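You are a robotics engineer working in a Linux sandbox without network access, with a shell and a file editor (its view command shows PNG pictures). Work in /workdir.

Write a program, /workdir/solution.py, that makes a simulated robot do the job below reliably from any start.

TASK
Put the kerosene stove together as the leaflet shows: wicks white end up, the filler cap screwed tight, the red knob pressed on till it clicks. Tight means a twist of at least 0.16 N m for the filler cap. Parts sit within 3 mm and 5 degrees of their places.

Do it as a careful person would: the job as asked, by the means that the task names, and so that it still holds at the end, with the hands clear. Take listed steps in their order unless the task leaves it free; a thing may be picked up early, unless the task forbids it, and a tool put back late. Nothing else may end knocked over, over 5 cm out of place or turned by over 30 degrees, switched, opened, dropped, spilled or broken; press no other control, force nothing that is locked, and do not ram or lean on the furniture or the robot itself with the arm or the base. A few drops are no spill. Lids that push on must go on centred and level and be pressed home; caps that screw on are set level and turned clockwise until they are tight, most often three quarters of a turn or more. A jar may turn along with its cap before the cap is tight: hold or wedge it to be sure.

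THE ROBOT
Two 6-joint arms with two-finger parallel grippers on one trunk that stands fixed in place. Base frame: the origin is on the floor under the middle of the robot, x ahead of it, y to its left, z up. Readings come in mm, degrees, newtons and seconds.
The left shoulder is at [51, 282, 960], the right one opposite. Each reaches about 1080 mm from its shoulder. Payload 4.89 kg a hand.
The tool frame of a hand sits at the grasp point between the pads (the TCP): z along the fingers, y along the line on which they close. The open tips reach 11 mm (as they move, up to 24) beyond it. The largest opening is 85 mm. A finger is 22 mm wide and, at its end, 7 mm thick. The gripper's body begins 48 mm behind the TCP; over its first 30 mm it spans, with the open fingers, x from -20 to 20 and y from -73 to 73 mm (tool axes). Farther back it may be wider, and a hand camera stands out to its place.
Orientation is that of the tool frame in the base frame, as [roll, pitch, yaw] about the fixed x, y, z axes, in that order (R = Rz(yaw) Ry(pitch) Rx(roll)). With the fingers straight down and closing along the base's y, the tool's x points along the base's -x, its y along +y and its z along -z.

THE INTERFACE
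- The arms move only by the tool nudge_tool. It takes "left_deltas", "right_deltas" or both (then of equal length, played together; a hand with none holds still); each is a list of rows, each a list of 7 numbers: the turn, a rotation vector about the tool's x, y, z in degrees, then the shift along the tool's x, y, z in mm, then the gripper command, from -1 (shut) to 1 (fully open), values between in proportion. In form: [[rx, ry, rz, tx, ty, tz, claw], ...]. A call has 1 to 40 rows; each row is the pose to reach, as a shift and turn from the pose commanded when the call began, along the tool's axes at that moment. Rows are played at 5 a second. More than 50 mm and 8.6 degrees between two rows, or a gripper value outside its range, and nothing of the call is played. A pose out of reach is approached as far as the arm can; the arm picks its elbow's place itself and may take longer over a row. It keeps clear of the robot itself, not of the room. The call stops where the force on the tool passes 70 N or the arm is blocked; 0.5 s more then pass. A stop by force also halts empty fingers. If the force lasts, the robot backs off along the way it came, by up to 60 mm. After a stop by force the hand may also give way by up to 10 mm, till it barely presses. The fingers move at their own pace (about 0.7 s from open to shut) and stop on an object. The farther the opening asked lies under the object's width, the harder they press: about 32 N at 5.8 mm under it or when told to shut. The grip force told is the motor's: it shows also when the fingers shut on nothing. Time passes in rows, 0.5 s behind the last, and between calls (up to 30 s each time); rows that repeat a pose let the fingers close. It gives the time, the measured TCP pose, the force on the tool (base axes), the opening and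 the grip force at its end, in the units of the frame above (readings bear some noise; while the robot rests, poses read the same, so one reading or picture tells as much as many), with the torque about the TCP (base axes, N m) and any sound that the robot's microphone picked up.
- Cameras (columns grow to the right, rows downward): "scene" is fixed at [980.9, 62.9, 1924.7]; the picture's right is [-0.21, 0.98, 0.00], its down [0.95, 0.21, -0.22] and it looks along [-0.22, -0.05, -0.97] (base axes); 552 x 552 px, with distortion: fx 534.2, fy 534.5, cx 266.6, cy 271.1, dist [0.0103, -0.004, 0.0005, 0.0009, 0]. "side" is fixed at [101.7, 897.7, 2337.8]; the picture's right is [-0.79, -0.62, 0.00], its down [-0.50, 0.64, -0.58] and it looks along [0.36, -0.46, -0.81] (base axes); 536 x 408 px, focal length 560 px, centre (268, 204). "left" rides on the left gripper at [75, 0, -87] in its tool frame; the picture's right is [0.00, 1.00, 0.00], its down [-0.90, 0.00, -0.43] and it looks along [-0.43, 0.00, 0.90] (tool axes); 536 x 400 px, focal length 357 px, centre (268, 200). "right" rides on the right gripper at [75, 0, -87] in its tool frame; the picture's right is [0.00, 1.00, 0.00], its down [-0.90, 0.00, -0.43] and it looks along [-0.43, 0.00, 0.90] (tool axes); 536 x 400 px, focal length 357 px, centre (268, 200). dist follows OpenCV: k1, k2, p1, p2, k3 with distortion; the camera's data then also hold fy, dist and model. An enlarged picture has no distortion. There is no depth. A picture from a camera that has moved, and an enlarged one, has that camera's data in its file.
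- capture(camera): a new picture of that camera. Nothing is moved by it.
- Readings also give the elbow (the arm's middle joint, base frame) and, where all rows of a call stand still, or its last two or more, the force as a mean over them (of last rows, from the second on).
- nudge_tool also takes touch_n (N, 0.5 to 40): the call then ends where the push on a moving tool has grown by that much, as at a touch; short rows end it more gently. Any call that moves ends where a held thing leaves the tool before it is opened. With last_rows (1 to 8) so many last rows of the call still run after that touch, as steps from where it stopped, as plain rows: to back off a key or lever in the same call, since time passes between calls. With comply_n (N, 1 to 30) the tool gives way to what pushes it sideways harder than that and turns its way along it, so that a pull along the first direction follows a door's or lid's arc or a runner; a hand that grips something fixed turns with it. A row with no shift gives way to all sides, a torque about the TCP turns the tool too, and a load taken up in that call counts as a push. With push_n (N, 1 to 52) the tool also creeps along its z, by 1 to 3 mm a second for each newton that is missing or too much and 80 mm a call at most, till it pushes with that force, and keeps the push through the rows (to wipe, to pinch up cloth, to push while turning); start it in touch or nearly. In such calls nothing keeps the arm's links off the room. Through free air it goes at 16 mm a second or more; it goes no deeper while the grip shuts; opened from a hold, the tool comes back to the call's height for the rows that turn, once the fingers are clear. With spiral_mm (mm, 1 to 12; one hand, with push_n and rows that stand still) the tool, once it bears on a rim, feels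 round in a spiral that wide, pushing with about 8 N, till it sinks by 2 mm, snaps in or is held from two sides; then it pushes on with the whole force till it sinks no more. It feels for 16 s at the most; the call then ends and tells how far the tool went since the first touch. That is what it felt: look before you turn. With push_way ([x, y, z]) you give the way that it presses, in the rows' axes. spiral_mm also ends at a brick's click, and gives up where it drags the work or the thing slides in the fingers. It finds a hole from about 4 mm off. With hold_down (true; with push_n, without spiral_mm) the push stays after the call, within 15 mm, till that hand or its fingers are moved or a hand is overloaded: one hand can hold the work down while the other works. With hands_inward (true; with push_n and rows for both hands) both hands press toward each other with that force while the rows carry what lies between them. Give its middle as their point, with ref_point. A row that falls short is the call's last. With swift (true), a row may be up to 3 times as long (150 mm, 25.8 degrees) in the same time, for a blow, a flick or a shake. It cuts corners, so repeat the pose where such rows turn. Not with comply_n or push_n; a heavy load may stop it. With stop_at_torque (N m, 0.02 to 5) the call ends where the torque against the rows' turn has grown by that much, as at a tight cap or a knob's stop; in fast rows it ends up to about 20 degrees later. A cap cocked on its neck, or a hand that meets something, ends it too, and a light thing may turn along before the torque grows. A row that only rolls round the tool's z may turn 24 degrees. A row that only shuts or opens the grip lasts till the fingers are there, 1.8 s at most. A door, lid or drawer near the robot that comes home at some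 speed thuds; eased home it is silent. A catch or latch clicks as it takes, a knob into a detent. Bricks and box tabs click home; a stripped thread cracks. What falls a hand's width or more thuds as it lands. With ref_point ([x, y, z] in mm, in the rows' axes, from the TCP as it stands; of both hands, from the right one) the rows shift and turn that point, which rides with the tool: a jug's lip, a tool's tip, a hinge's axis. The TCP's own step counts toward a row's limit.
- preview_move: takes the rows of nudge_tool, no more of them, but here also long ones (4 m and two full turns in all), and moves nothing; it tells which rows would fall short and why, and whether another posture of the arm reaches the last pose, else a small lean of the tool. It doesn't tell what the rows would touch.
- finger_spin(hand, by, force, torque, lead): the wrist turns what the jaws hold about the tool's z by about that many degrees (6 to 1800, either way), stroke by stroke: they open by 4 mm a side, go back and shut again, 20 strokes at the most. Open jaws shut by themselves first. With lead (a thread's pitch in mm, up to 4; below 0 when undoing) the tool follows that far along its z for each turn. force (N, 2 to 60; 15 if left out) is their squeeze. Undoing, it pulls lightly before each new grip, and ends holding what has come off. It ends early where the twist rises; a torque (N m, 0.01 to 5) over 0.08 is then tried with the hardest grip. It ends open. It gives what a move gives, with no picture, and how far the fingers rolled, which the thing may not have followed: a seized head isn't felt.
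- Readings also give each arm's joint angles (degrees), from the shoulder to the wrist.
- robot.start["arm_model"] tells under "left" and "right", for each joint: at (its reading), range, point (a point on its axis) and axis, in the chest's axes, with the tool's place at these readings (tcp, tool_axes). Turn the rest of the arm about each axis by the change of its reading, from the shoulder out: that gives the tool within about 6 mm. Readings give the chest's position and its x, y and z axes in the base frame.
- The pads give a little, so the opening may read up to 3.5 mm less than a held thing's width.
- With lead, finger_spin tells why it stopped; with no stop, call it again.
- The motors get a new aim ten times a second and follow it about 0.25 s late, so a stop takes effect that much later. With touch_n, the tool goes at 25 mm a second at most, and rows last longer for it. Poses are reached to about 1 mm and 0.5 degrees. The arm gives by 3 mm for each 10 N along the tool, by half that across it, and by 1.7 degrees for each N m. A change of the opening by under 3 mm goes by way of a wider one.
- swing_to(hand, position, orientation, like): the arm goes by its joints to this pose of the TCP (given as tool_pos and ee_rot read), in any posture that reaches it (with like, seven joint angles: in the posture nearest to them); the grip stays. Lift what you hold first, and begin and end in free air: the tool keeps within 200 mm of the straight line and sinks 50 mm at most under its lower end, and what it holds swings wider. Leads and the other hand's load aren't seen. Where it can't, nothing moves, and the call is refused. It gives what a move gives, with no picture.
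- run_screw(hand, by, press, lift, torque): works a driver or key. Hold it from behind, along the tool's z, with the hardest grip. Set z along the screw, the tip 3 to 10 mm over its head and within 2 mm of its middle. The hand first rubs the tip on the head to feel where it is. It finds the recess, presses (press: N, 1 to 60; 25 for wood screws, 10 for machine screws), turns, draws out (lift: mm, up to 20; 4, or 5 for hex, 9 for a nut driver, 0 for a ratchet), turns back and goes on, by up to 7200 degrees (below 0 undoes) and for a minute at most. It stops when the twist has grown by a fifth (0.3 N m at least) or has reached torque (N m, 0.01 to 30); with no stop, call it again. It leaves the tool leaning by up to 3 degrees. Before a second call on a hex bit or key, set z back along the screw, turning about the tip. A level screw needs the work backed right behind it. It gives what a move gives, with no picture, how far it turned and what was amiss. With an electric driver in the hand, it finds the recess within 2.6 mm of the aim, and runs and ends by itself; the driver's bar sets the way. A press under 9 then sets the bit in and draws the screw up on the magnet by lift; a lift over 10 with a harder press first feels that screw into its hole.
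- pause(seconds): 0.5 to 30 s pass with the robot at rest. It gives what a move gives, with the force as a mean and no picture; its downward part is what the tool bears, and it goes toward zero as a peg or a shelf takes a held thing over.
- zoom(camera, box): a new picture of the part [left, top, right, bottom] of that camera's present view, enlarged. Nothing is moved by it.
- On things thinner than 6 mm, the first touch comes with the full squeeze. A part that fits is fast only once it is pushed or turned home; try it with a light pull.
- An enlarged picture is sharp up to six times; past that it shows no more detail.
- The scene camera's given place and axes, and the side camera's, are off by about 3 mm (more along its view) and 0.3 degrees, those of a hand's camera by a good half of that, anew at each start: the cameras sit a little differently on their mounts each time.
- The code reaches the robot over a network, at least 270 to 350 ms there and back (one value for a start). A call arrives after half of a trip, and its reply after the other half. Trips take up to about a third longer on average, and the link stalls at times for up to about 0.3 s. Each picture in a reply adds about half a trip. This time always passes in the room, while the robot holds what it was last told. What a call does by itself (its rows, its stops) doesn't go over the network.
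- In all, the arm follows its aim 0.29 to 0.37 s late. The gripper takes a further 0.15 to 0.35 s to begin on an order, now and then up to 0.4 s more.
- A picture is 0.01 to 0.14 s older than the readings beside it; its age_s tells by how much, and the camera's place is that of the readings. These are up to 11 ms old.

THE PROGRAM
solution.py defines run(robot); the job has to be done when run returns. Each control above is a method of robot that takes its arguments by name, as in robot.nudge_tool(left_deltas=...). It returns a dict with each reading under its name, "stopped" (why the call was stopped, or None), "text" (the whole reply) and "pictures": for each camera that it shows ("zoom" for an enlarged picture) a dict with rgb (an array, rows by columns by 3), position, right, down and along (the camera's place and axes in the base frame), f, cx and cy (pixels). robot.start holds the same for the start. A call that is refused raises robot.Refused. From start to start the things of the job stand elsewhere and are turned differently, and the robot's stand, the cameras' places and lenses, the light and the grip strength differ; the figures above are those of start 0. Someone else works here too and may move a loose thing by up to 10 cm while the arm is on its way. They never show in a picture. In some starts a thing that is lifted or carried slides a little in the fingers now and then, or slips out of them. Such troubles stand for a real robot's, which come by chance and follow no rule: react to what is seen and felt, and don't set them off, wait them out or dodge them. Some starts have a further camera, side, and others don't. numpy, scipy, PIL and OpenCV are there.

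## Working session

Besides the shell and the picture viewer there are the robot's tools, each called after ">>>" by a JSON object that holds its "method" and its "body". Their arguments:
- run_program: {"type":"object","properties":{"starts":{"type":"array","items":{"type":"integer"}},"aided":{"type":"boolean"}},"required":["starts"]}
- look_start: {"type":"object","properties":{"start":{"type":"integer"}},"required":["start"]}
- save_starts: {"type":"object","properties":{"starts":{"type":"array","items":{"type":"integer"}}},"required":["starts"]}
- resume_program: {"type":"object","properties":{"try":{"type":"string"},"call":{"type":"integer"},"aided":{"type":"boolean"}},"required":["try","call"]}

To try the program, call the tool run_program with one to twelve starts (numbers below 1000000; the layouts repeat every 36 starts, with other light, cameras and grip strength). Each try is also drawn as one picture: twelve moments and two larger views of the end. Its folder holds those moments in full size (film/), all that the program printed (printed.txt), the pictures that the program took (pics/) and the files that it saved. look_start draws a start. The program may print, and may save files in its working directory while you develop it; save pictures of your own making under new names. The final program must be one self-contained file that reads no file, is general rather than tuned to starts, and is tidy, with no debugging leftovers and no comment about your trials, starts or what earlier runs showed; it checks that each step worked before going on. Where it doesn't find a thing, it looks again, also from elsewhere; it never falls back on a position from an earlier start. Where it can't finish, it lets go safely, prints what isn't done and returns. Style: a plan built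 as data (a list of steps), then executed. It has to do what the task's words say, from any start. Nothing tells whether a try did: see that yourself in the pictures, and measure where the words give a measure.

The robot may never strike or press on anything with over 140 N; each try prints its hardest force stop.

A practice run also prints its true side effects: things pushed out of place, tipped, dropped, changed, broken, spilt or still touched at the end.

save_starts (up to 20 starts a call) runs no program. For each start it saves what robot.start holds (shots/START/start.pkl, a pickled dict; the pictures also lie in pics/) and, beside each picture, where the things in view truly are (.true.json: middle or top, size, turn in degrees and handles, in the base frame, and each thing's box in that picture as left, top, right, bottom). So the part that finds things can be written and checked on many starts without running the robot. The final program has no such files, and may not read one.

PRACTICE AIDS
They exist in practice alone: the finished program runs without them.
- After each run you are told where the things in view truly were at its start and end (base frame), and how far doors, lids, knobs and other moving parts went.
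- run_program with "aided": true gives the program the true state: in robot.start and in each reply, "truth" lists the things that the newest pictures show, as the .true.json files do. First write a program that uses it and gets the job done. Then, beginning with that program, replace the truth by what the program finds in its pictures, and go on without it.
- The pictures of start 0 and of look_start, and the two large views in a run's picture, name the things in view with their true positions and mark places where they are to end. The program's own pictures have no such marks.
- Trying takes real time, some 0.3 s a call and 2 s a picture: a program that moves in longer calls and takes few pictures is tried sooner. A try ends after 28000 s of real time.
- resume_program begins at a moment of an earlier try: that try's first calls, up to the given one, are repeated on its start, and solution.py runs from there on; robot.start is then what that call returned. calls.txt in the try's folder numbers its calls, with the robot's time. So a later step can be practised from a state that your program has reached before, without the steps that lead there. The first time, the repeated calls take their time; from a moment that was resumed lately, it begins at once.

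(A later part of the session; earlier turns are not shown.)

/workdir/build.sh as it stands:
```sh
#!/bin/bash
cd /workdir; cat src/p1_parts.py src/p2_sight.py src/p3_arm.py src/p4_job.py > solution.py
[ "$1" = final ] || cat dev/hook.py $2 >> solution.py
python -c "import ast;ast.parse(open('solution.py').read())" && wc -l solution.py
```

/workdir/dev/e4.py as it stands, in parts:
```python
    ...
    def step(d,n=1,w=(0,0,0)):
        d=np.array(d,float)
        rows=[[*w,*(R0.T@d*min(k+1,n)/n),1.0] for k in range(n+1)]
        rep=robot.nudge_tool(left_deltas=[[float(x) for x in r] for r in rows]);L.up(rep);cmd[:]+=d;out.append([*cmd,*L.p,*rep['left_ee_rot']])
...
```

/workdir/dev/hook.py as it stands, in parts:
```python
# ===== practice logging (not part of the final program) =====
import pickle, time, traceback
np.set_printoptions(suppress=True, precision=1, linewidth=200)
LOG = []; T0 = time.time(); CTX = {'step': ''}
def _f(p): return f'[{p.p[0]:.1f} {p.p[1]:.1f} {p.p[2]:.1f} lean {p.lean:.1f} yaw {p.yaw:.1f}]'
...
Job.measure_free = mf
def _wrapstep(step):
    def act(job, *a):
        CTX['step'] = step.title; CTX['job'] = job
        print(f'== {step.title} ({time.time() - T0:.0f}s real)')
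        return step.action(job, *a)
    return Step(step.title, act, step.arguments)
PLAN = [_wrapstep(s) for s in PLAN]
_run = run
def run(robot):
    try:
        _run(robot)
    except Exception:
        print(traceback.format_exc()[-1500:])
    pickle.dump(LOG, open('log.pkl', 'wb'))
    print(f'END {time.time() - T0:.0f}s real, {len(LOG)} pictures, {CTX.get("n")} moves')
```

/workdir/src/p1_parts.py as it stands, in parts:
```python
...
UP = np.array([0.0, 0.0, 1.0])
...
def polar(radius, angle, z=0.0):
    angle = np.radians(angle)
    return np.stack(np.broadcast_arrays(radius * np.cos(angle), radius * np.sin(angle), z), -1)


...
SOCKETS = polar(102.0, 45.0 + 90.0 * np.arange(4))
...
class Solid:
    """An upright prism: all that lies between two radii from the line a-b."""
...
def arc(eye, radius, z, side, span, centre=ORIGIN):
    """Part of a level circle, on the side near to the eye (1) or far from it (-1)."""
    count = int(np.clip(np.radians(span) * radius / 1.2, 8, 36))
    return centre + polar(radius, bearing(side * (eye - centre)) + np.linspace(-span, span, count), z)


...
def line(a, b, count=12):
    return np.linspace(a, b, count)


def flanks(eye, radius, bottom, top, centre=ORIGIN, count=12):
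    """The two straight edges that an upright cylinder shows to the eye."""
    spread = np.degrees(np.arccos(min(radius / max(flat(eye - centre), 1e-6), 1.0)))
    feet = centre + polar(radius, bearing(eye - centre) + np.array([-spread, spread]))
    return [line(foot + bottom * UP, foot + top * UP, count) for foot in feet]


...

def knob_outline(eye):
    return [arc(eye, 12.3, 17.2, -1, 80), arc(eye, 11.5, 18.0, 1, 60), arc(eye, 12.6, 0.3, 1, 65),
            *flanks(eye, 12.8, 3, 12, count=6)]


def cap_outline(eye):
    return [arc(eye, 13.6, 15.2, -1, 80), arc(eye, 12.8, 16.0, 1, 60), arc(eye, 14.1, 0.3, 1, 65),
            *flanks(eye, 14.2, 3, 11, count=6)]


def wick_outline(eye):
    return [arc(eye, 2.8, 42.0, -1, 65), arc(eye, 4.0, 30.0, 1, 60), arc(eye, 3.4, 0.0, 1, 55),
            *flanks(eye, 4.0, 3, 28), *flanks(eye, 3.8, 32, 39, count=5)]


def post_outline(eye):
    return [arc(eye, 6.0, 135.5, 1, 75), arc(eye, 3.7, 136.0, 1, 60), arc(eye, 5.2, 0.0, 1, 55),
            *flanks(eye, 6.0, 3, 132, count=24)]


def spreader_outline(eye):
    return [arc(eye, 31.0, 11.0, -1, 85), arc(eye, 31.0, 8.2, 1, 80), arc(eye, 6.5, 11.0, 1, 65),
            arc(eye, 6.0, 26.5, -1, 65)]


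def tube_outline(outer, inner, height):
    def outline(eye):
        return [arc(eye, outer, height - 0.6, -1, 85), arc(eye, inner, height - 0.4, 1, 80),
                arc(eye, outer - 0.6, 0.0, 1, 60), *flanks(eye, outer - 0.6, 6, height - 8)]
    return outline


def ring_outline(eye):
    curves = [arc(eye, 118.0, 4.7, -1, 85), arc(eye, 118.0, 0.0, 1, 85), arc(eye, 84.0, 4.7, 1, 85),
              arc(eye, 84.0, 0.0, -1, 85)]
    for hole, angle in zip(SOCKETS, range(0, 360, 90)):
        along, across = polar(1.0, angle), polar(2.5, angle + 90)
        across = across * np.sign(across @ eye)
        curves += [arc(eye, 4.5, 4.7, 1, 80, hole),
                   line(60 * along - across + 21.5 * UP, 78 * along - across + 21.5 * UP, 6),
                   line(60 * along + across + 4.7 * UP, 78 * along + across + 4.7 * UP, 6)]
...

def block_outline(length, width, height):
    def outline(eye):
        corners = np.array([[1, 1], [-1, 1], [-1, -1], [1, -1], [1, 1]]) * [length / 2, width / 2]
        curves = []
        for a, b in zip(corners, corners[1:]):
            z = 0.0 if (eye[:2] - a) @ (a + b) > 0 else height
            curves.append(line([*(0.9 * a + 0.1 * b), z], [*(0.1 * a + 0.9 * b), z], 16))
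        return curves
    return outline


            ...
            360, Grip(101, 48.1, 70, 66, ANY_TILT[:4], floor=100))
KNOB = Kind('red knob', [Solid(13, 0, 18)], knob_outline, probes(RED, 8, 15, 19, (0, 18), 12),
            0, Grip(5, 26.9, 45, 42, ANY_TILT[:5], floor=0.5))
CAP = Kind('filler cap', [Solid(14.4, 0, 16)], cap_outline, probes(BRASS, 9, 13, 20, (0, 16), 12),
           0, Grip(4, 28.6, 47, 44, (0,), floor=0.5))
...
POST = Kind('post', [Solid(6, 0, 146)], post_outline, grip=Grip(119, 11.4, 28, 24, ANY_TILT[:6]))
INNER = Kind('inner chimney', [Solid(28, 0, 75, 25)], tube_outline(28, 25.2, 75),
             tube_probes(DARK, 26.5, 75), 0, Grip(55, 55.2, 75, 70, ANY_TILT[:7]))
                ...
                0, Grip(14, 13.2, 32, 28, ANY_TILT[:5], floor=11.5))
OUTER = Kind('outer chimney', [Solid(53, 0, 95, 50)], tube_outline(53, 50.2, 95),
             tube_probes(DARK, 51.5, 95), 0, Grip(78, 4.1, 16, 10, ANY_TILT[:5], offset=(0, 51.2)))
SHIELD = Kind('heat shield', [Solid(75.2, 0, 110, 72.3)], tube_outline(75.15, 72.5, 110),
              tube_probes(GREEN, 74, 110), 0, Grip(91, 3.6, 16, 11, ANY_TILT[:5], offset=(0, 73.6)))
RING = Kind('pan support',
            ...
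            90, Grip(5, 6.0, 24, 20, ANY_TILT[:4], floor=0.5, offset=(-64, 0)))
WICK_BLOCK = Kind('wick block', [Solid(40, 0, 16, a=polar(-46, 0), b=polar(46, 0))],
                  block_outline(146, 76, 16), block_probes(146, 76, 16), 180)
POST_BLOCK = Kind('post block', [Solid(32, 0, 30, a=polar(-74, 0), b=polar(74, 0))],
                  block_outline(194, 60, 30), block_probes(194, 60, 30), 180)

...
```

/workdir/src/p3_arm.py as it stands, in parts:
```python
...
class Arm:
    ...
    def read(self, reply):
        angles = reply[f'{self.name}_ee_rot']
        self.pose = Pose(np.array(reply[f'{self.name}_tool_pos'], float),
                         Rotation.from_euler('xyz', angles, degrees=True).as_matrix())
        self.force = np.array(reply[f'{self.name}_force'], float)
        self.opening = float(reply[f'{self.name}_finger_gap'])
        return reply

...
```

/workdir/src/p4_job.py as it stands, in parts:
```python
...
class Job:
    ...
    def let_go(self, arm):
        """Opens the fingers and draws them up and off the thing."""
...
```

View /tmp/v.png

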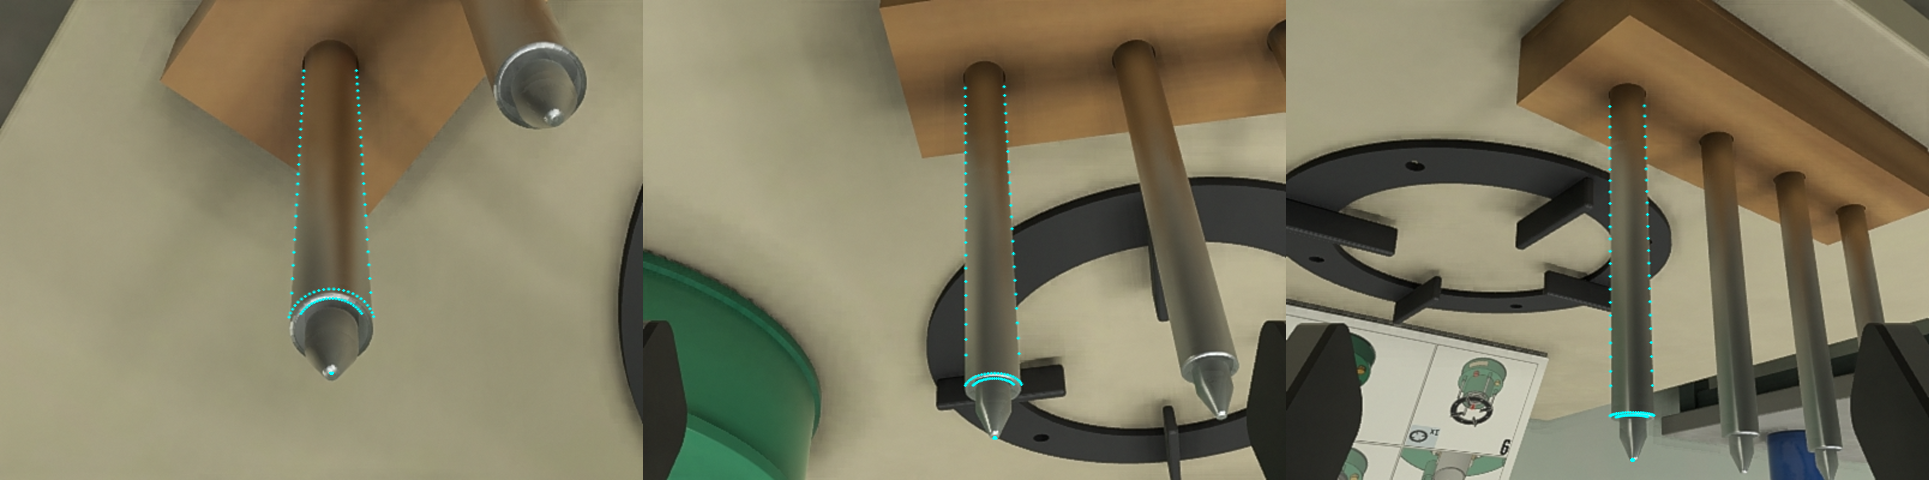

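```bash
cd /workdir; python - <<'EOF'
s=open('src/p1_parts.py').read()
a=s.index("def knob_outline(eye):"); b=s.index("def block_outline(")
s=s[:a]+'''def knob_outline(eye):
    return [arc(eye, 13.0, 17.3, -1, 80), arc(eye, 12.5, 17.3, 1, 60), arc(eye, 13.1, 0.0, 1, 65),
            *flanks(eye, 13.3, 3, 12, count=6)]


def cap_outline(eye):
    return [arc(eye, 14.0, 14.5, -1, 80), arc(eye, 13.3, 14.0, 1, 60), arc(eye, 14.1, 0.0, 1, 65),
            *flanks(eye, 14.1, 3, 11, count=6)]


def wick_outline(eye):
    return [arc(eye, 3.15, 42.1, -1, 65), arc(eye, 3.9, 30.4, 1, 60), arc(eye, 3.4, 0.0, 1, 55),
            *flanks(eye, 3.9, 3, 28), *flanks(eye, 3.8, 32, 38, count=5)]


def post_outline(eye):
    point = [line(low[0], high[0], 4) for low, high in zip(flanks(eye, 3.6, 140, 141), flanks(eye, 1.2, 145, 146))]
    return [arc(eye, 5.8, 135.3, 1, 70), arc(eye, 5.2, 0.0, 1, 55), *point,
            *flanks(eye, 5.95, 3, 132, count=24)]


def spreader_outline(eye):
    return [arc(eye, 30.7, 11.8, -1, 85), arc(eye, 30.7, 7.8, 1, 80), arc(eye, 6.8, 11.8, 1, 65),
            arc(eye, 6.9, 26.1, -1, 65), *flanks(eye, 6.8, 14, 24, count=5)]


def tube_outline(radius, height):
    def outline(eye):
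        return [arc(eye, radius + 0.4, height - 0.8, -1, 85), arc(eye, radius - 2.7, height + 0.2, 1, 80),
                arc(eye, radius - 0.3, 0.0, 1, 60), *flanks(eye, radius, 6, height - 8)]
    return outline


def ring_outline(eye):
    curves = [arc(eye, 118.0, 5.0, -1, 85), arc(eye, 118.0, 0.0, 1, 85), arc(eye, 84.2, 5.0, 1, 85),
              arc(eye, 84.2, 0.0, -1, 85)]
    for hole, angle in zip(SOCKETS, range(0, 360, 90)):
        along, across = polar(1.0, angle), polar(2.75, angle + 90)
        across = across * np.sign(across @ eye)
        curves += [arc(eye, 4.5, 5.0, 1, 80, hole),
                   line(60 * along - across + 21.1 * UP, 78 * along - across + 21.1 * UP, 6),
                   line(60 * along + across + 6.0 * UP, 78 * along + across + 6.0 * UP, 6)]
    return curves


'''+s[b:]
s=s.replace("tube_outline(28, 25.2, 75)","tube_outline(28, 75)").replace("tube_outline(53, 50.2, 95)","tube_outline(53, 95)").replace("tube_outline(75.15, 72.5, 110)","tube_outline(75.5, 110)").replace("Solid(75.2, 0, 110, 72.3)","Solid(75.5, 0, 110, 72.5)")
s=s.replace("(146, 76, 16)","(145, 75, 17)").replace("Solid(40, 0, 16,","Solid(40, 0, 17,").replace("(194, 60, 30)","(190, 60, 30)")
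s=s.replace("Solid(14.4, 0, 16)","Solid(14.4, 0, 15)").replace("Solid(13, 0, 18)","Solid(13.4, 0, 18)").replace("offset=(0, 51.2)","offset=(0, 51.5)").replace("offset=(0, 73.6)","offset=(0, 74)")
open('src/p1_parts.py','w').write(s)
s=open('dev/hook.py').read()
s=s.replace("LOG = []; T0","TXT = open('log.txt', 'w'); _print = print\ndef print(*a, loud=False):\n    _print(*a, file=TXT, flush=True)\n    if loud or not str(a[0]).startswith((' ', '==')): _print(*[str(x)[:400] for x in a])\nLOG = []; T0")
s=s.replace("        return step.action(job, *a)\n","""        try:
            return step.action(job, *a)
        except Trouble as t:
            if not LENIENT: raise
            print('TROUBLE', step.title, t, len(LOG))
            for arm in job.arms:
                if arm.load:
                    th = arm.load; job.let_go(arm); th.on = job.tank
""").replace("def _wrapstep","LENIENT = True\ndef _wrapstep").replace("print(traceback.format_exc()[-1500:])","_print(traceback.format_exc()[-1200:])")
open('dev/hook.py','w').write(s)
EOF
./build.sh
```

```text
1354 solution.py
```

>>> {"method": "run_program", "body": {"starts": [0]}}

```text
start 0: the program ran to its end; ended at 846 s after 352 calls; force stops 0; side effects: none; picture: runs/017_start0/film.png
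truly, at the start (base frame, mm): stove tank middle [841.0, 45.0, 794.0], turned -93.0 degrees; wick middle [658.0, -181.0, 766.0], turned -93.0 degrees; wick middle [657.0, -217.0, 766.0], turned -93.0 degrees; wick middle [655.0, -253.0, 766.0], turned -93.0 degrees; wick middle [653.0, -288.0, 766.0], turned -93.0 degrees; wick middle [696.0, -182.0, 766.0], turned -93.0 degrees; wick middle [695.0, -218.0, 766.0], turned -93.0 degrees; wick middle [693.0, -254.0, 766.0], turned -93.0 degrees; wick middle [691.0, -290.0, 766.0], turned -93.0 degrees; inner chimney middle [788.0, -356.0, 777.0], turned 46.0 degrees; outer chimney middle [955.0, -352.0, 787.0], turned -153.0 degrees; heat shield middle [948.0, -183.0, 795.0], turned -88.0 degrees; flame spreader middle [784.0, -260.0, 753.0], turned -93.0 degrees; stove post middle [674.0, 434.0, 818.0], turned -93.0 degrees; stove post middle [672.0, 388.0, 818.0], turned -93.0 degrees; stove post middle [670.0, 342.0, 818.0], turned -93.0 degrees
truly, at the end (base frame, mm): stove tank middle [801.0, 22.0, 794.0], turned -93.0 degrees; wick middle [765.0, 9.0, 846.0], turned -113.0 degrees; wick middle [785.0, -13.0, 846.0], turned -62.0 degrees; wick middle [815.0, -15.0, 846.0], turned -124.0 degrees; wick middle [818.0, 57.0, 846.0], turned -73.0 degrees; wick middle [788.0, 58.0, 846.0], turned -114.0 degrees; wick middle [692.0, -291.0, 766.0], turned -93.0 degrees; inner chimney middle [712.0, -340.0, 777.0], turned 51.0 degrees; outer chimney middle [801.0, 22.0, 872.0], turned -124.0 degrees; heat shield middle [802.0, 22.0, 870.0], turned -89.0 degrees; flame spreader middle [802.0, 22.0, 861.0], turned -78.0 degrees; stove post middle [733.0, 98.0, 888.0], turned -122.0 degrees; stove post middle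 [877.0, 90.0, 888.0], turned -114.0 degrees; stove post middle [869.0, -54.0, 888.0], turned -123.0 degrees; stove post middle [725.0, -46.0, 888.0], turned -113.0 degrees; pan support middle [801.0, 22.0, 961.0], turned -93.0 degrees
TROUBLE press the red knob on the fingers met something above the red knob 12
TROUBLE put wick 8 in the fingers met something above the wick 55
TROUBLE set the inner chimney on the inner chimney is not where it was 56
TROUBLE set the flame spreader on the flame spreader does not sit right 61
TROUBLE put post 2 in the tank is not where it was 90
TROUBLE put post 3 in the tank is not where it was 95
TROUBLE put post 4 in the tank is not where it was 100
TROUBLE lay the pan support on the tank is not where it was 103
END 522s real, 103 pictures, 247 moves
```

```bash
cd /workdir; sed -n '/red knob on/,/put wick 3/p' runs/017_start0/log.txt | cut -c1-230
```

```text
== press the red knob on (66s real)
   .r t84 rows 13 [ 699.2 -428.4  806.2] e[-1.3  0.9 -0.8] F[ 0.   0.7 -0.4] gap 45.2  
   see red knob [11] 0.92 [702.6 -430.0 740.0 lean 0.0 yaw 0.0]
   .r t86 rows 1 [ 702.9 -430.   798.1] e[0.3 0.  3.1] F[-2.3 -1.4  8.7] gap 45.3  
   .r t88 rows 7 [ 703.4 -430.2  797.4] e[ 0.8 -0.2 28.4] F[ 0.6 -0.1  0.7] gap 45.2 ['touch_n'] stopped in row 2 (right hand): the force on the tool changed by as much as was asked; the commanded pose now lies on the row's line, 
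TROUBLE press the red knob on the fingers met something above the red knob 12
== screw the filler cap on (69s real)
   .l t91 rows 11 [676.8  45.6 839.7] e[-0.5 -1.2 -1.3] F[-0.2 -0.5  0.8] gap 47.2  
   .l t94 rows 9 [675.6  46.3 803.7] e[-1.7 -0.5 -0.3] F[-0.4  0.1  0.3] gap 47.2 ['touch_n'] 
   see filler cap [12] 0.81 [676.7 49.6 740.0 lean 0.0 yaw 0.0]
   .l t96 rows 1 [674.8  48.3 792.4] e[-1.9 -1.3  0.4] F[-1.4 -0.7  0.5] gap 47.2  
   .l t98 rows 6 [674.9  48.4 768.4] e[-1.8 -1.2  0.4] F[0.3 0.  0.1] gap 47.2 ['touch_n'] 
   .l t100 rows 2 [674.9  48.3 768.6] e[-1.3 -0.9  0.5] F[-0.2  0.5  0.5] gap 28.3  
  GRASP filler cap left head -20 tilt 0 gap 28.3 hold [-1.3  0.  28.4]
   .l t101 rows 2 [675.6  48.5 778.7] e[-0.6 -0.7  0.6] F[-0.2 -0.4 -0.2] gap 28.3  
   .l t105 rows 12 [846.5 146.6 886.5] e[ 0.1 -0.9 -0.9] F[-0.5  0.3 -0.3] gap 28.3  
   .l t107 rows 5 [845.7 146.1 869.6] e[-0.7 -1.4 -0.1] F[-0.4 -0.3 -0.4] gap 28.3 ['touch_n'] 
   .r t110 rows 13 [ 704.9 -189.4 1094.3] e[0.4 1.9 1.3] F[0.4 0.  0.3] gap 85.3  
   see tank [13, 14] 0.80 [841.1 45.2 740.0 lean 0.0 yaw 176.8]
   see filler cap [13, 14] 0.69 [846.3 145.1 841.6 lean 1.0 yaw -43.2]
   see filler cap [13, 14] 0.69 [846.3 145.1 841.6 lean 1.0 yaw -43.2]
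   see filler cap [13, 14] 0.73 [846.1 145.7 842.0 lean 2.5 yaw -43.2]
  FREE filler cap held True d [-0.8  0.1  0.8] turn [-0.6  2.4 -0. ]
   .l t116 rows 2 [846.  148.5 868.9] e[-0.5 -0.3 -0. ] F[-0.1  0.2 -0.8] gap 28.3  
   .l t117 rows 2 [845.9 147.5 868.8] e[-0.4 -0.3 -0.4] F[-0.7  0.2  0.5] gap 28.3  
   .l t120 rows 17 [845.7 147.6 852.9] e[-0.6 -0.2  8.9] F[0.5 0.9 0.2] gap 28.3 ['touch_n'] stopped in row 13 (left hand): the force on the tool changed by as much as was asked; the commanded pose now lies on the row's line, as f
   .l t212 rows 2 [846.4 147.2 847.6] e[0. 0. 0.] F[0.  0.  0.4] gap 43.8  
   .l t214 rows 4 [846.4 146.9 882.9] e[ 0.  -0.3 -0.7] F[-0.4 -0.6  0.4] gap 43.8  
   see tank [15, 16] 0.80 [841.0 45.3 740.0 lean 0.0 yaw 176.8]
   see filler cap [15, 16] 0.82 [847.1 145.9 818.4 lean 1.0 yaw 176.8]
   see filler cap [15, 16] 0.82 [847.1 145.9 818.4 lean 1.0 yaw 176.8]
  FREE filler cap seated True d [ 0.5 -0.2 -1.3] turn [-0.4 -0.9  0. ]
== bring the tank within reach (136s real)
   .l t217 rows 5 [839.3  45.3 895. ] e[-1.7  0.   0.8] F[ 0.2 -0.2  0.3] gap 70.1  
   see tank [17] 0.79 [841.0 45.2 740.0 lean 0.0 yaw 176.7]
   .l t220 rows 1 [840.1  45.4 883.4] e[-0.9  0.2  1.2] F[-0.5 -0.6  0.3] gap 70.1  
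   .l t222 rows 5 [841.3  45.5 862.5] e[0.3 0.3 0.3] F[ 0.5 -0.3  0.9] gap 70.1 ['touch_n'] 
   .l t224 rows 2 [841.2  45.2 862.6] e[0.2 0.  0.4] F[ 0.9 -4.7  0.5] gap 48.4  
  GRASP tank left head -13 tilt 0 gap 48.4 hold [  0.4   0.  122.5]
   .l t226 rows 5 [841.8  45.3 866.9] e[ 0.8  0.1 -7.3] F[  0.7   0.  -22.3] gap 48.1  
   .l t228 rows 7 [802.8  22.1 874.2] e[ 1.8  0.8 -0. ] F[  0.2   0.6 -21.9] gap 48.1  
   .l t230 rows 7 [801.7  21.5 862.7] e[0.7 0.2 0.5] F[  0.    1.6 -21.4] gap 48.1  
   .l t232 rows 2 [801.7  21.4 862.9] e[ 0.  -0.1  0.2] F[-0.9  0.5  0.1] gap 65.9  
   .l t234 rows 4 [802.3  20.6 894.7] e[ 0.6 -0.9  0. ] F[ 0.3 -0.7  0.8] gap 65.9  
   see tank [18] 0.79 [801.6 21.6 740.0 lean 0.0 yaw 176.8]
== put wick 1 in (146s real)
   .r t238 rows 8 [ 659.2 -178.4  836.7] e[0.1 1.1 0.7] F[-0.7  0.1  0.8] gap 21.9  
   see wick block [19] 1.00 [675.5 -235.1 740.0 lean 0.0 yaw 87.4]
   see wick [19] 0.76 [658.9 -180.7 745.0 lean 0.6 yaw 87.4]
   .r t240 rows 1 [ 658.6 -180.   824.9] e[-0.1  0.2  0.9] F[0.4 0.1 0.3] gap 21.9  
   .r t242 rows 7 [ 657.5 -179.2  797.9] e[-1.2  1.   0.9] F[ 0.5  0.2 -0.2] gap 21.9 ['touch_n'] 
   .r t244 rows 2 [ 657.6 -179.2  797.9] e[-0.8  0.7  0.6] F[ 0.5 -0.4 -0.5] gap 7.7  
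  GRASP wick right head 48 tilt 1 gap 7.7 hold [-0.4 -0.  52.9]
   .r t245 rows 4 [ 657.7 -179.4  816.2] e[-0.7  0.5 -0.1] F[-0.7  0.3 -0.5] gap 7.7  
   .l t249 rows 14 [ 399.1  329.1 1038.7] e[-0.9 -0.9 -1.3] F[0.4 0.3 0.1] gap 65.9  
   .r t253 rows 13 [764.6   9.2 914.5] e[-0.1  0.6 -0.4] F[ 0.5 -0.4 -0.5] gap 7.7  
   .r t254 rows 3 [764.3   9.2 905.3] e[-0.4  0.6  0.1] F[0.4 0.7 0.1] gap 7.7 ['touch_n'] 
   .l t258 rows 12 [ 664.7  258.  1094.3] e[-0.2 -0.4  1.3] F[0.4 0.3 0.5] gap 85.1  
   see tank [20, 21] 0.69 [801.6 21.6 740.0 lean 0.0 yaw 176.8]
   see wick [20, 21] 0.85 [764.9 9.2 853.7 lean 1.3 yaw 67.0]
   see wick [20, 21] 0.85 [764.9 9.2 853.7 lean 1.3 yaw 67.0]
  FREE wick held True d [ 0.2 -0.4  1.3] turn [-0.1 -1.1  0. ]
   .r t260 rows 2 [765.6   9.2 903.7] e[-0.   0.5 -0.1] F[-0.1  0.   0.2] gap 7.7  
   .r t266 rows 21 [765.4   8.8 878.1] e[-0.2  0.1  5.4] F[-0.9  0.5  0.7] gap 7.7 ['touch_n'] stopped in row 21 (right hand): the force on the tool changed by as much as was asked; the commanded pose now lies on the row's line, a
   .r t267 rows 2 [766.4   9.  877.9] e[ 1.   0.2 -0.2] F[ 1.3 -0.4  0.4] gap 17.2  
   .r t269 rows 5 [765.1   7.7 916. ] e[-0.3 -1.1 -1.1] F[ 0.1  0.3 -0.2] gap 17.2  
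   see tank [22, 23] 0.70 [801.5 21.6 740.0 lean 0.0 yaw 176.8]
   see wick [22, 23] 0.87 [764.6 8.6 825.5 lean 0.5 yaw 176.8]
   see wick [22, 23] 0.87 [764.6 8.6 825.5 lean 0.5 yaw 176.8]
  FREE wick seated True d [-0.1  0.   0.5] turn [-0.   0.5 -0. ]
== put wick 2 in (167s real)
   .r t275 rows 14 [ 398.4 -330.2 1042.2] e[-1.6 -0.2  2.2] F[-0.3 -0.1 -0.3] gap 17.2  
   .l t278 rows 14 [ 658.5 -216.7  837.6] e[ 1.1 -0.4  1.6] F[ 0.3  0.1 -1.3] gap 22.8  
   see wick block [24] 0.97 [675.5 -235.8 740.0 lean 0.0 yaw 87.3]
   see wick [24] 0.76 [657.5 -216.8 745.0 lean 0.5 yaw 87.3]
   .l t280 rows 1 [ 657.3 -216.9  824.7] e[ 0.2 -0.4  0.7] F[-0.7  0.  -0.2] gap 22.8  
   .l t283 rows 7 [ 657.  -215.7  797.2] e[-0.1  0.8  0.2] F[ 0.5 -0.4 -1.2] gap 22.8 ['touch_n'] 
   .l t285 rows 2 [ 657.  -215.7  797.4] e[-0.1  0.6  0.3] F[ 0.1 -1.3  0.2] gap 7.7  
  GRASP wick left head -53 tilt 1 gap 7.7 hold [-0.6  0.  52.2]
   .l t286 rows 4 [ 656.6 -215.8  815.5] e[-0.5  0.5 -0.6] F[ 0.3 -1.   0. ] gap 7.7  
   .l t290 rows 13 [785.  -14.  914.1] e[ 1.  -0.6 -0.1] F[ 0.2  0.2 -0.9] gap 7.7  
   .l t292 rows 3 [783.6 -13.3 904.1] e[-0.4  0.1 -0.4] F[ 0.1  0.1 -0.2] gap 7.7 ['touch_n'] 
   .r t295 rows 12 [ 665.7 -213.7 1092. ] e[ 0.9  1.5 -1. ] F[-0.5  0.1  1.1] gap 85.1  
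   see tank [25, 26] 0.78 [801.5 21.6 740.0 lean 0.0 yaw 176.9]
   see wick [25, 26] 0.76 [783.5 -14.1 852.1 lean 1.3 yaw 116.8]
   see wick [25, 26] 0.76 [783.5 -14.1 852.1 lean 1.3 yaw 116.8]
  FREE wick held True d [-0.6 -0.9  0.2] turn [-1.4  0.5 -0. ]
   .l t298 rows 2 [784.8 -13.6 904.5] e[ 0.4  0.2 -0.2] F[-0.4 -0.2 -0.2] gap 7.7  
   .l t299 rows 2 [783.7 -14.  903.4] e[-0.1  0.3 -0.8] F[-0.3  0.1 -0.2] gap 7.7  
   .l t300 rows 2 [784.8 -14.6 904.4] e[ 0.4 -0.2 -0.3] F[ 0.6 -1.   1.1] gap 7.7  
   .l t304 rows 22 [784.2 -14.3 890.8] e[-0.2  0.1 17.9] F[-0.2 -0.4 -1.2] gap 7.7 ['touch_n'] stopped in row 11 (left hand): the force on the tool changed by as much as was asked; the commanded pose now lies on the row's line, as
   .l t307 rows 13 [784.1 -14.2 877.4] e[-0.3  0.2  4.8] F[-0.5  1.2  0.1] gap 7.7 ['touch_n'] stopped in row 12 (left hand): the force on the tool changed by as much as was asked; the commanded pose now lies on the row's line, as
   .l t309 rows 2 [784.1 -14.2 877.4] e[0. 0. 0.] F[-0.2  0.  -0.8] gap 17.4  
   .l t311 rows 5 [783.2 -13.  916.1] e[-0.9  1.2 -0.3] F[ 0.  -0.3 -0.1] gap 17.4  
   see tank [27, 28] 0.79 [801.5 21.6 740.0 lean 0.0 yaw 177.0]
   see wick [27, 28] 0.88 [785.1 -13.2 825.0 lean 0.7 yaw 177.0]
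   see wick [27, 28] 0.88 [785.1 -13.2 825.0 lean 0.7 yaw 177.0]
  FREE wick seated True d [ 0.2  0.6 -0. ] turn [ 0.7  0.  -0. ]
== put wick 3 in (189s real)
```

View /workdir/runs/017_start0/film.png

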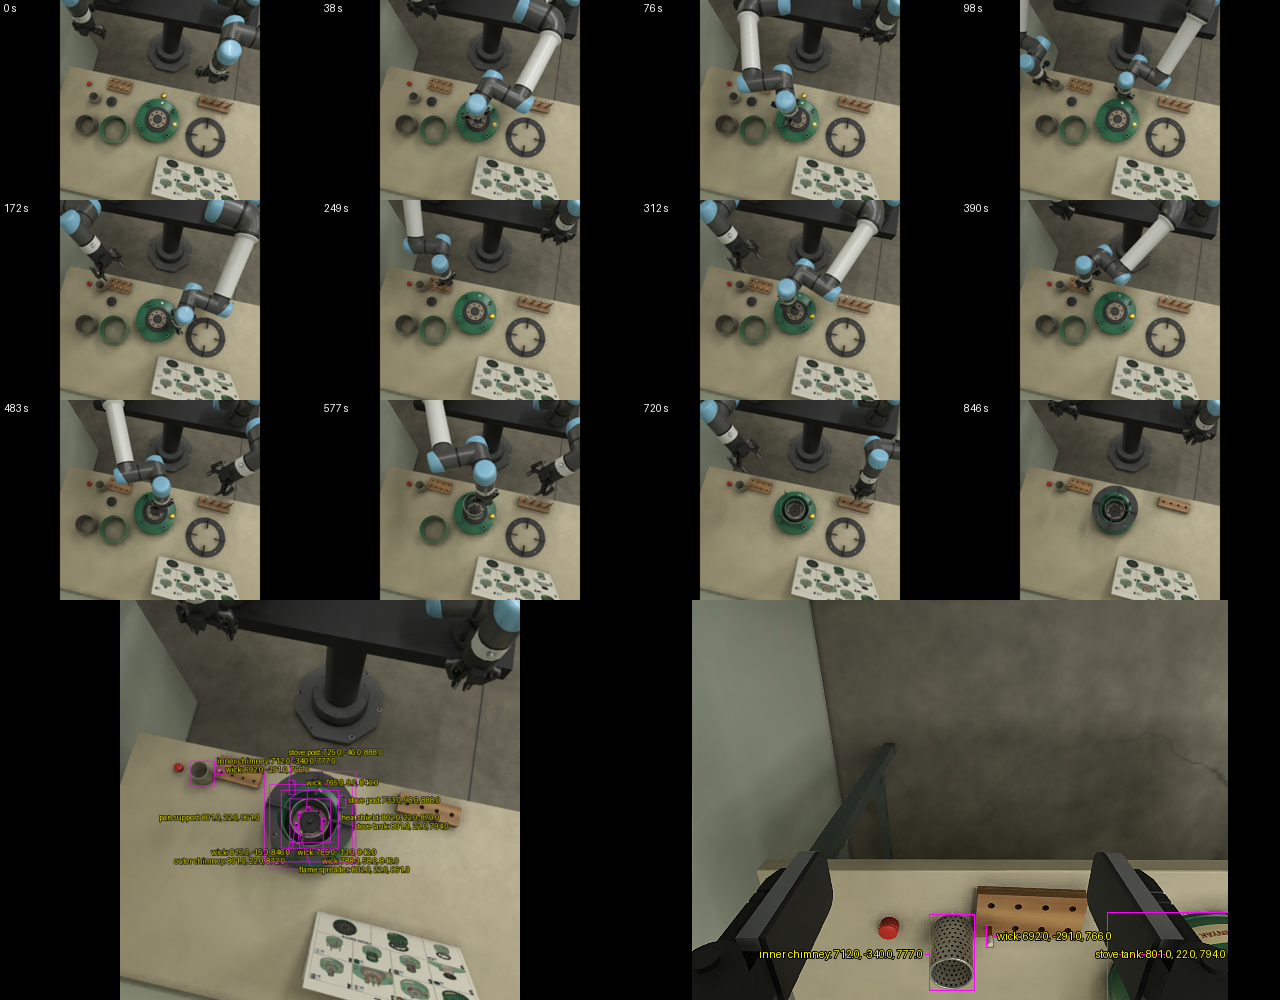

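```bash
cd /workdir; sed -i "s/extra = ' | '.join(extra).replace.*/extra = re.sub(r'stopped in row (\\\\d+) .{0,14} the force on the tool changed by as much as was asked[^|]*', r'TOUCH@\\\\1', ' | '.join(extra))/; s/^import pickle, time, traceback/import pickle, time, traceback, re/" dev/hook.py; grep -n TOUCH dev/hook.py; cat > dev/lt.sh <<'EOF'
#!/bin/bash
# lt.sh RUN from to
sed -n "/$2/,/$3/p" /workdir/runs/$(printf %03d $1)_*/log.txt | sed -E "s/stopped in row ([0-9]+) .{0,14} the force on the tool changed by as much as was asked[^|]*/TOUCH@\1/; s/\['touch_n'\]/T/; s/ +/ /g; s/\[ /[/g" | uniq | cut -c1-200
EOF
chmod +x dev/lt.sh; dev/lt.sh 17 "set the flame" "put post 3"; python dev/lv.py 17 "[11,13,14,20,21,22,23,58,59]" 3 1.2
```

```text
16:    extra = re.sub(r'stopped in row (\d+) .{0,14} the force on the tool changed by as much as was asked[^|]*', r'TOUCH@\1', ' | '.join(extra))
== set the flame spreader on (297s real)
 .r t509 rows 4 [780.8 -257.9 844. ] e[0.9 0.9 -0.5] F[-0.4 -0.2 0.4] gap 32.6 
 .r t511 rows 7 [779.3 -258.1 815.6] e[-0.6 0.7 -0.2] F[-0.6 0. -0.2] gap 32.6 T 
 see flame spreader [56] 0.82 [784.6 -260.0 740.0 lean 0.0 yaw 0.0]
 .r t513 rows 1 [780.9 -260. 803.9] e[-0.4 0. 0.1] F[1. 0.5 -0.2] gap 32.6 
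 .r t515 rows 7 [781.5 -259.6 777.7] e[0.2 0.4 -0.1] F[0.1 -0.3 -0.2] gap 32.6 T 
 .r t517 rows 2 [781.5 -259.6 777.7] e[0.2 0.3 -0.1] F[-0.1 -0.7 1.3] gap 13.8 
 GRASP flame spreader right head 0 tilt 8 gap 13.8 hold [2.2 0. 37.8]
 .r t518 rows 2 [781.4 -260. 787. ] e[0.1 -0.1 -0.8] F[0.1 -0.3 -0.7] gap 13.8 
 .r t523 rows 17 [799.7 18.5 963.3] e[1.2 -2.2 -1.7] F[-0.1 -0.6 -2. ] gap 13.8 
 see tank [57, 58] 0.60 [801.3 21.4 740.0 lean 0.0 yaw 177.0]
 see flame spreader [57, 58] 0.81 [802.1 19.5 925.6 lean 1.9 yaw 16.7]
 FREE flame spreader held True d [-0.5 0. -0. ] turn [1.5 0.8 -0. ]
 .r t526 rows 2 [797.8 22.1 965.4] e[1. -1.4 -1.2] F[-0.6 -0.6 -0.9] gap 13.8 
 .r t527 rows 2 [797.7 22.2 965.3] e[0.7 -0.3 -0.9] F[-0.7 0.5 -0.7] gap 13.8 
 .r t528 rows 2 [798.2 21.3 965.2] e[0.9 -0.2 -0.6] F[1. -0.3 -0.9] gap 13.8 
 .r t533 rows 17 [798.3 21.3 941.6] e[1. -0.2 0.1] F[-0.1 0.3 -1.4] gap 13.8 T 
 .r t534 rows 2 [798.3 21.3 941.7] e[0. 0. 0.1] F[-0.7 -0.3 1. ] gap 27.7 
 .r t536 rows 5 [797.3 21. 979.3] e[-1. -0.3 -0.3] F[-0.3 0.8 0.1] gap 27.7 
 see tank [59, 60] 0.62 [801.3 21.7 740.0 lean 0.0 yaw 177.3]
 see flame spreader [59, 60] 0.11 [802.1 20.9 907.6 lean 2.7 yaw 177.3]
 see flame spreader [59, 60] 0.09 [804.0 26.1 910.2 lean 17.0 yaw 176.1]
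 FREE flame spreader seated False d [0. 0. 0.] turn [0. 0. 0.]
TROUBLE set the flame spreader on the flame spreader does not sit right 61
== set the outer chimney on (318s real)
 .r t548 rows 9 [953.5 -298.5 974.1] e[1.8 0.1 -0. ] F[0.1 0.2 0.3] gap 15.9 
 .r t553 rows 20 [950.8 -299.2 883. ] e[-0.9 -0.6 -0.8] F[0.4 0.1 -0.6] gap 15.4 T 
 see outer chimney [61] 0.82 [955.3 -351.5 740.0 lean 0.0 yaw 0.0]
 .r t554 rows 1 [953.2 -300.4 872.2] e[-0.1 -0.4 0.4] F[0. -0.1 0.4] gap 16.5 
 .r t557 rows 7 [954. -300.3 841.3] e[0.7 -0.3 -0.5] F[0. 0.3 -0.7] gap 16.0 T 
 .r t559 rows 2 [953.9 -300.2 841.1] e[0.4 -0.1 -0.5] F[0.1 0.1 0.3] gap 4.0 
 GRASP outer chimney right head 0 tilt 8 gap 4.0 hold [12.7 -51.5 100.5]
 .r t560 rows 2 [953.8 -300.1 851.3] e[0.3 -0. -0.3] F[-0.2 0.3 -1.2] gap 4.0 
 .r t566 rows 23 [776.4 68.7 1048.5] e[-0.1 1.8 -1.1] F[-0.1 0.8 -1.9] gap 4.0 
 see tank [62, 63] 0.77 [801.7 21.8 740.0 lean 0.0 yaw 176.8]
 see outer chimney [62, 63] 0.34 [800.9 23.5 947.6 lean 0.2 yaw 27.2]
 see outer chimney [62, 63] 0.73 [802.9 24.6 948.0 lean 0.4 yaw 27.2]
 FREE outer chimney held True d [1.9 -0.2 1. ] turn [-0.5 -0.1 -0. ]
 .r t576 rows 2 [776.4 65.8 1049.5] e[0.6 2.1 -0.7] F[0.2 0.5 -0.7] gap 4.0 
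 .r t577 rows 2 [775.6 64.6 1048.7] e[0.2 1. -1.4] F[0.4 -0.1 -1.3] gap 4.0 
 .r t578 rows 2 [775.5 65.4 1049.2] e[-0.2 0.7 -1.5] F[-0.7 0.4 -1.4] gap 4.0 
 see tank [64, 65] 0.83 [801.6 21.7 740.0 lean 0.0 yaw 176.8]
 see outer chimney [64, 65] 0.73 [801.6 22.3 947.8 lean 0.7 yaw 27.2]
 FREE outer chimney held True d [0.2 -0.2 0. ] turn [-0. -0.1 -0. ]
 .r t587 rows 2 [775.5 65.9 1049.6] e[-0.4 1. -1.3] F[0.4 0.7 -1.6] gap 4.0 
 .r t589 rows 2 [776.3 64.9 1049.6] e[0. 0.3 -1.1] F[0.2 -0.3 -1.6] gap 4.0 
 .r t590 rows 2 [776.2 66.1 1048.9] e[0.4 0.8 -1.6] F[-0.4 0. -2.1] gap 4.0 
 .r t595 rows 21 [776.1 65.3 952.3] e[0.3 0. -0.1] F[-0.1 0.6 -1. ] gap 4.0 T 
 see tank [66, 67] 0.62 [801.5 21.6 740.0 lean 0.0 yaw 176.8]
 see outer chimney [66, 67] 0.82 [802.2 22.2 851.2 lean 0.8 yaw 27.2]
 FREE outer chimney held True d [0.3 -0.2 0.4] turn [-0.3 -0. -0. ]
 .r t598 rows 2 [776.3 65.4 950.3] e[0.8 0.3 -0. ] F[-0.9 0.4 -1.3] gap 4.0 
 .r t599 rows 2 [775.3 64.9 950. ] e[0.2 -0. -0.2] F[0.5 0.2 -0.9] gap 4.0 
 .r t601 rows 2 [776.3 65.4 949.6] e[0.6 0.2 -0.7] F[0.4 0.4 -1.7] gap 4.0 
 .r t605 rows 19 [775.7 65.5 926.2] e[0. 0.3 3.6] F[0.5 -0.2 -0.7] gap 4.0 T TOUCH@19
 .r t608 rows 2 [775.7 65.5 926.2] e[0. 0. 0.] F[-0.3 0.3 0.4] gap 10.0 
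 .r t609 rows 5 [774.7 65.5 967.7] e[-1. 0. -0.5] F[0.1 0.2 0.2] gap 10.0 
 see tank [68, 69] 0.64 [801.6 21.6 740.0 lean 0.0 yaw 176.9]
 see outer chimney [68, 69] 0.75 [801.8 21.5 825.3 lean 0.3 yaw 176.9]
 FREE outer chimney seated True d [0.2 -0.1 0.3] turn [-0.3 -0. 0. ]
== set the heat shield on (373s real)
 .r t615 rows 13 [943.9 -256.5 899.3] e[0.1 0.6 0.5] F[0.3 0.2 -0.5] gap 15.7 
 see heat shield [70] 0.82 [948.0 -182.3 740.0 lean 0.0 yaw 0.0]
 .r t617 rows 1 [945.8 -256.1 887.9] e[-0.3 0.2 1.1] F[0.2 0.2 0.4] gap 15.7 
 .r t620 rows 8 [945.8 -257.2 855. ] e[-0.3 -0.9 0.2] F[-0.8 0.6 0.3] gap 15.7 T 
 .r t622 rows 2 [945.9 -257.3 854.3] e[-0.1 -0.7 -0.5] F[1. 0.3 0. ] gap 3.6 
 GRASP heat shield right head 0 tilt 8 gap 3.6 hold [14.1 74. 114.3]
 .r t623 rows 2 [946.3 -256.6 864.8] e[0.3 -0. -0. ] F[0.3 -0.4 -1.2] gap 4.2 
 .r t625 rows 18 [944.4 -256.5 1043.5] e[123.4 -206.4 -19.8] F[1. 0. -2.1] gap 4.2 right hand out of reach, approached as far as the arm can: row 7 (row 7: joint 3 at its end (1 is at the shoulder); s
 see tank [71, 72] 0.76 [801.6 21.7 740.0 lean 0.0 yaw 176.9]
 see heat shield [71, 72] 0.85 [948.0 -183.4 929.0 lean 0.6 yaw -0.0]
 FREE heat shield held True d [1.6 -1. 0.6] turn [-0.3 -0.5 -0. ]
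 .r t634 rows 33 [799.5 -51.6 1061.1] e[0.7 0.6 -1.2] F[0.1 0.4 -2.9] gap 4.2 
 .r t636 rows 2 [798.8 -52.1 1062.6] e[0.6 0.4 -0.7] F[1. 0. -2.5] gap 4.2 
 see tank [73, 74] 0.79 [801.6 21.8 740.0 lean 0.0 yaw 176.9]
 see heat shield [73, 74] 0.86 [802.0 21.0 948.3 lean 0.6 yaw -0.1]
 FREE heat shield held True d [0.5 -0.4 -0.4] turn [-0.2 -0.1 0. ]
 .r t638 rows 2 [798.9 -52.3 1062.1] e[0.9 0.1 -0.9] F[-0.4 1.2 -2.8] gap 4.2 
 .r t640 rows 2 [798.7 -51.3 1062.4] e[0.8 0.7 -0.8] F[-0.5 0.3 -2.5] gap 4.2 
 .r t645 rows 24 [798.9 -51.7 949.4] e[1. 0.3 0.5] F[0.6 0.5 -2.6] gap 4.2 T 
 see tank [75, 76] 0.73 [801.8 21.3 740.0 lean 0.0 yaw 176.9]
 see heat shield [75, 76] 0.86 [801.6 21.7 835.6 lean 0.7 yaw -0.1]
 FREE heat shield held True d [-0. -0.1 0.3] turn [-0.1 -0.1 -0. ]
 .r t648 rows 2 [799.1 -51.9 947. ] e[1. 0.8 -0.1] F[-0.2 0.1 -2. ] gap 4.2 
 .r t649 rows 2 [799.2 -53.1 947.3] e[0.9 0.1 -0.4] F[0. -0.1 -2. ] gap 4.2 
 .r t651 rows 2 [798.9 -52.1 947.5] e[0.5 0.5 -0.5] F[0. 0.8 -2.4] gap 4.2 
 .r t655 rows 16 [799.4 -52.6 929.3] e[1. 0. 4.6] F[-0.3 0.5 -1.1] gap 4.2 T TOUCH@16
 .r t656 rows 2 [799.5 -52.6 929.5] e[0.1 0. 0.2] F[0.3 -0.8 -0.5] gap 10.8 
 .r t658 rows 5 [799.2 -52.6 973.5] e[-0.2 0. 0.2] F[0.7 -0.1 0.7] gap 10.8 
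 see tank [77, 78] 0.77 [801.6 21.6 740.0 lean 0.0 yaw 176.9]
 see heat shield [77, 78] 0.83 [802.6 21.4 815.5 lean 0.2 yaw 176.9]
 FREE heat shield seated True d [1. -0.2 0.5] turn [-0.1 -0.1 0. ]
== put post 1 in (410s real)
 .l t663 rows 11 [670.7 289.4 939.6] e[-0.1 0.5 -0.4] F[0.5 1. 0.3] gap 28.5 
 see post block [79] 0.92 [671.7 365.0 740.0 lean 0.0 yaw 87.0]
 see post [79] 0.64 [668.1 296.1 745.0 lean 0.4 yaw 87.0]
 .l t665 rows 3 [669. 297.1 939.4] e[-0.1 1. -0.6] F[0.1 -0.3 0.1] gap 28.5 
 see post block [80] 1.00 [671.5 364.8 740.0 lean 0.0 yaw 87.1]
 see post [80] 0.70 [668.0 296.0 745.0 lean 0.5 yaw 87.1]
 .l t667 rows 1 [669.2 296.1 927.6] e[0.1 0.2 -0.4] F[0.5 -0.6 -0.2] gap 28.5 
 .l t670 rows 9 [668.3 297. 886.4] e[-0.8 1.1 -1.6] F[-0.5 -0.1 -0.1] gap 28.5 T 
 .l t672 rows 2 [668.3 297. 886.3] e[-0.6 0.8 -1.2] F[0. -0.1 0.6] gap 11.9 
 GRASP post left head -3 tilt 0 gap 11.9 hold [-0.2 0. 141.4]
 .l t674 rows 6 [668. 297.4 918.1] e[-0.9 1.2 -1.4] F[-1. -0.2 -0.3] gap 11.9 
 .r t677 rows 13 [400.1 -329.5 1038.2] e[0.1 0.5 -1.8] F[0.1 0.2 0.1] gap 10.8 
 .l t682 rows 19 [725.7 -46.2 1079.6] e[0.7 -0.1 -1.5] F[-0.5 0.4 -0.9] gap 11.9 
 .l t687 rows 18 [725. -45.6 997.1] e[0. 0.5 -1.3] F[-0.3 -0.5 -0.7] gap 11.9 T 
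 .r t690 rows 12 [663.1 -214.3 1092. ] e[-1.8 0.9 -1. ] F[-0.2 -0.5 0.2] gap 85.5 
 see tank [81, 82] 0.82 [801.2 22.0 740.0 lean 0.0 yaw 177.0]
 see post [81, 82] 0.84 [725.4 -46.6 857.4 lean 0.6 yaw 67.2]
 FREE post held True d [-0.2 -0.3 1.7] turn [-0.1 -0.5 0. ]
 .l t693 rows 2 [726.8 -46.6 997.3] e[0.9 0.1 -0.3] F[-0.6 -0.1 -0.8] gap 11.9 
 .l t700 rows 31 [726.7 -46.7 956.1] e[0.8 0. 4.8] F[-0.4 0.3 -0.3] gap 11.9 T TOUCH@31
 .l t702 rows 2 [726.7 -46.8 956.1] e[0. -0.1 0. ] F[0. -0.4 -0.8] gap 23.7 
 .l t704 rows 6 [727.6 -46.6 1007.1] e[0.9 0.1 -1. ] F[-0.7 0.1 0. ] gap 23.7 
 see tank [83, 84] 0.87 [801.2 22.2 740.0 lean 0.0 yaw 176.9]
 see post [83, 84] 0.74 [725.5 -46.2 815.7 lean 0.1 yaw 176.9]
 FREE post seated True d [0.3 -0.1 0.7] turn [0. -0. -0.]
== put post 2 in (439s real)
 .l t711 rows 12 [661.3 341.3 937. ] e[-0.1 0.6 -1.3] F[1. -0.7 -1.1] gap 27.5 
 see post block [85] 1.00 [671.4 364.8 740.0 lean 0.0 yaw 87.3]
 see post [85] 0.77 [670.3 341.7 745.0 lean 0.2 yaw 87.3]
 .l t713 rows 1 [661.4 341.1 925.5] e[-0.5 0.3 -0.8] F[0.1 0. 1. ] gap 27.5 
 .l t716 rows 9 [662.7 340.6 887.2] e[0.8 -0.2 0.9] F[0.3 0. -0.1] gap 27.5 T 
 .l t718 rows 2 [662.7 340.7 887.4] e[0.5 -0. 0.8] F[-0.3 -0.8 0.4] gap 11.7 
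 GRASP post left head 7 tilt 22 gap 11.7 hold [45.2 0. 135. ]
 .l t720 rows 6 [662.8 340.6 919.8] e[0.6 -0.1 1.2] F[0.7 -0.3 -1.3] gap 11.7 
 .l t725 rows 22 [861.5 -49.3 1089.9] e[0.1 1.9 -0.6] F[0.1 0.4 -0.4] gap 11.7 
 .l t730 rows 20 [862. -51.1 999.9] e[0.6 0.1 0.7] F[0. 0.7 -1.1] gap 11.7 T 
 see tank [86, 87] 0.96 [801.5 22.1 740.0 lean 0.0 yaw 177.0]
 see post [86, 87] 0.87 [869.7 -52.8 858.6 lean 0.7 yaw 57.1]
 FREE post held True d [-0.6 0.8 0.8] turn [0.7 -0.2 0. ]
 .l t733 rows 2 [863.1 -50.9 997.9] e[0.2 0.1 0. ] F[-0.8 -0.5 -0.1] gap 11.7 
 .l t734 rows 2 [863.2 -50.4 998.7] e[0.3 0.5 0.3] F[-0.9 -0.4 -0.5] gap 11.7 
 .l t741 rows 31 [862.6 -50.3 957.4] e[-0.3 0.6 5.2] F[-0.7 -0.5 0.4] gap 11.7 T TOUCH@31
 .l t743 rows 2 [862.6 -50.3 957.4] e[0. 0. 0.] F[0.2 -0.2 0.2] gap 24.8 
 .l t745 rows 6 [862.2 -50.2 1008.7] e[-0.4 0.1 -0.7] F[1. 1.4 0.1] gap 24.8 
 see tank [88, 89] 0.00 [801.5 22.1 740.0 lean 0.0 yaw 177.0]
TROUBLE put post 2 in the tank is not where it was 90
== put post 3 in (463s real)
(1440, 1929, 3)
```

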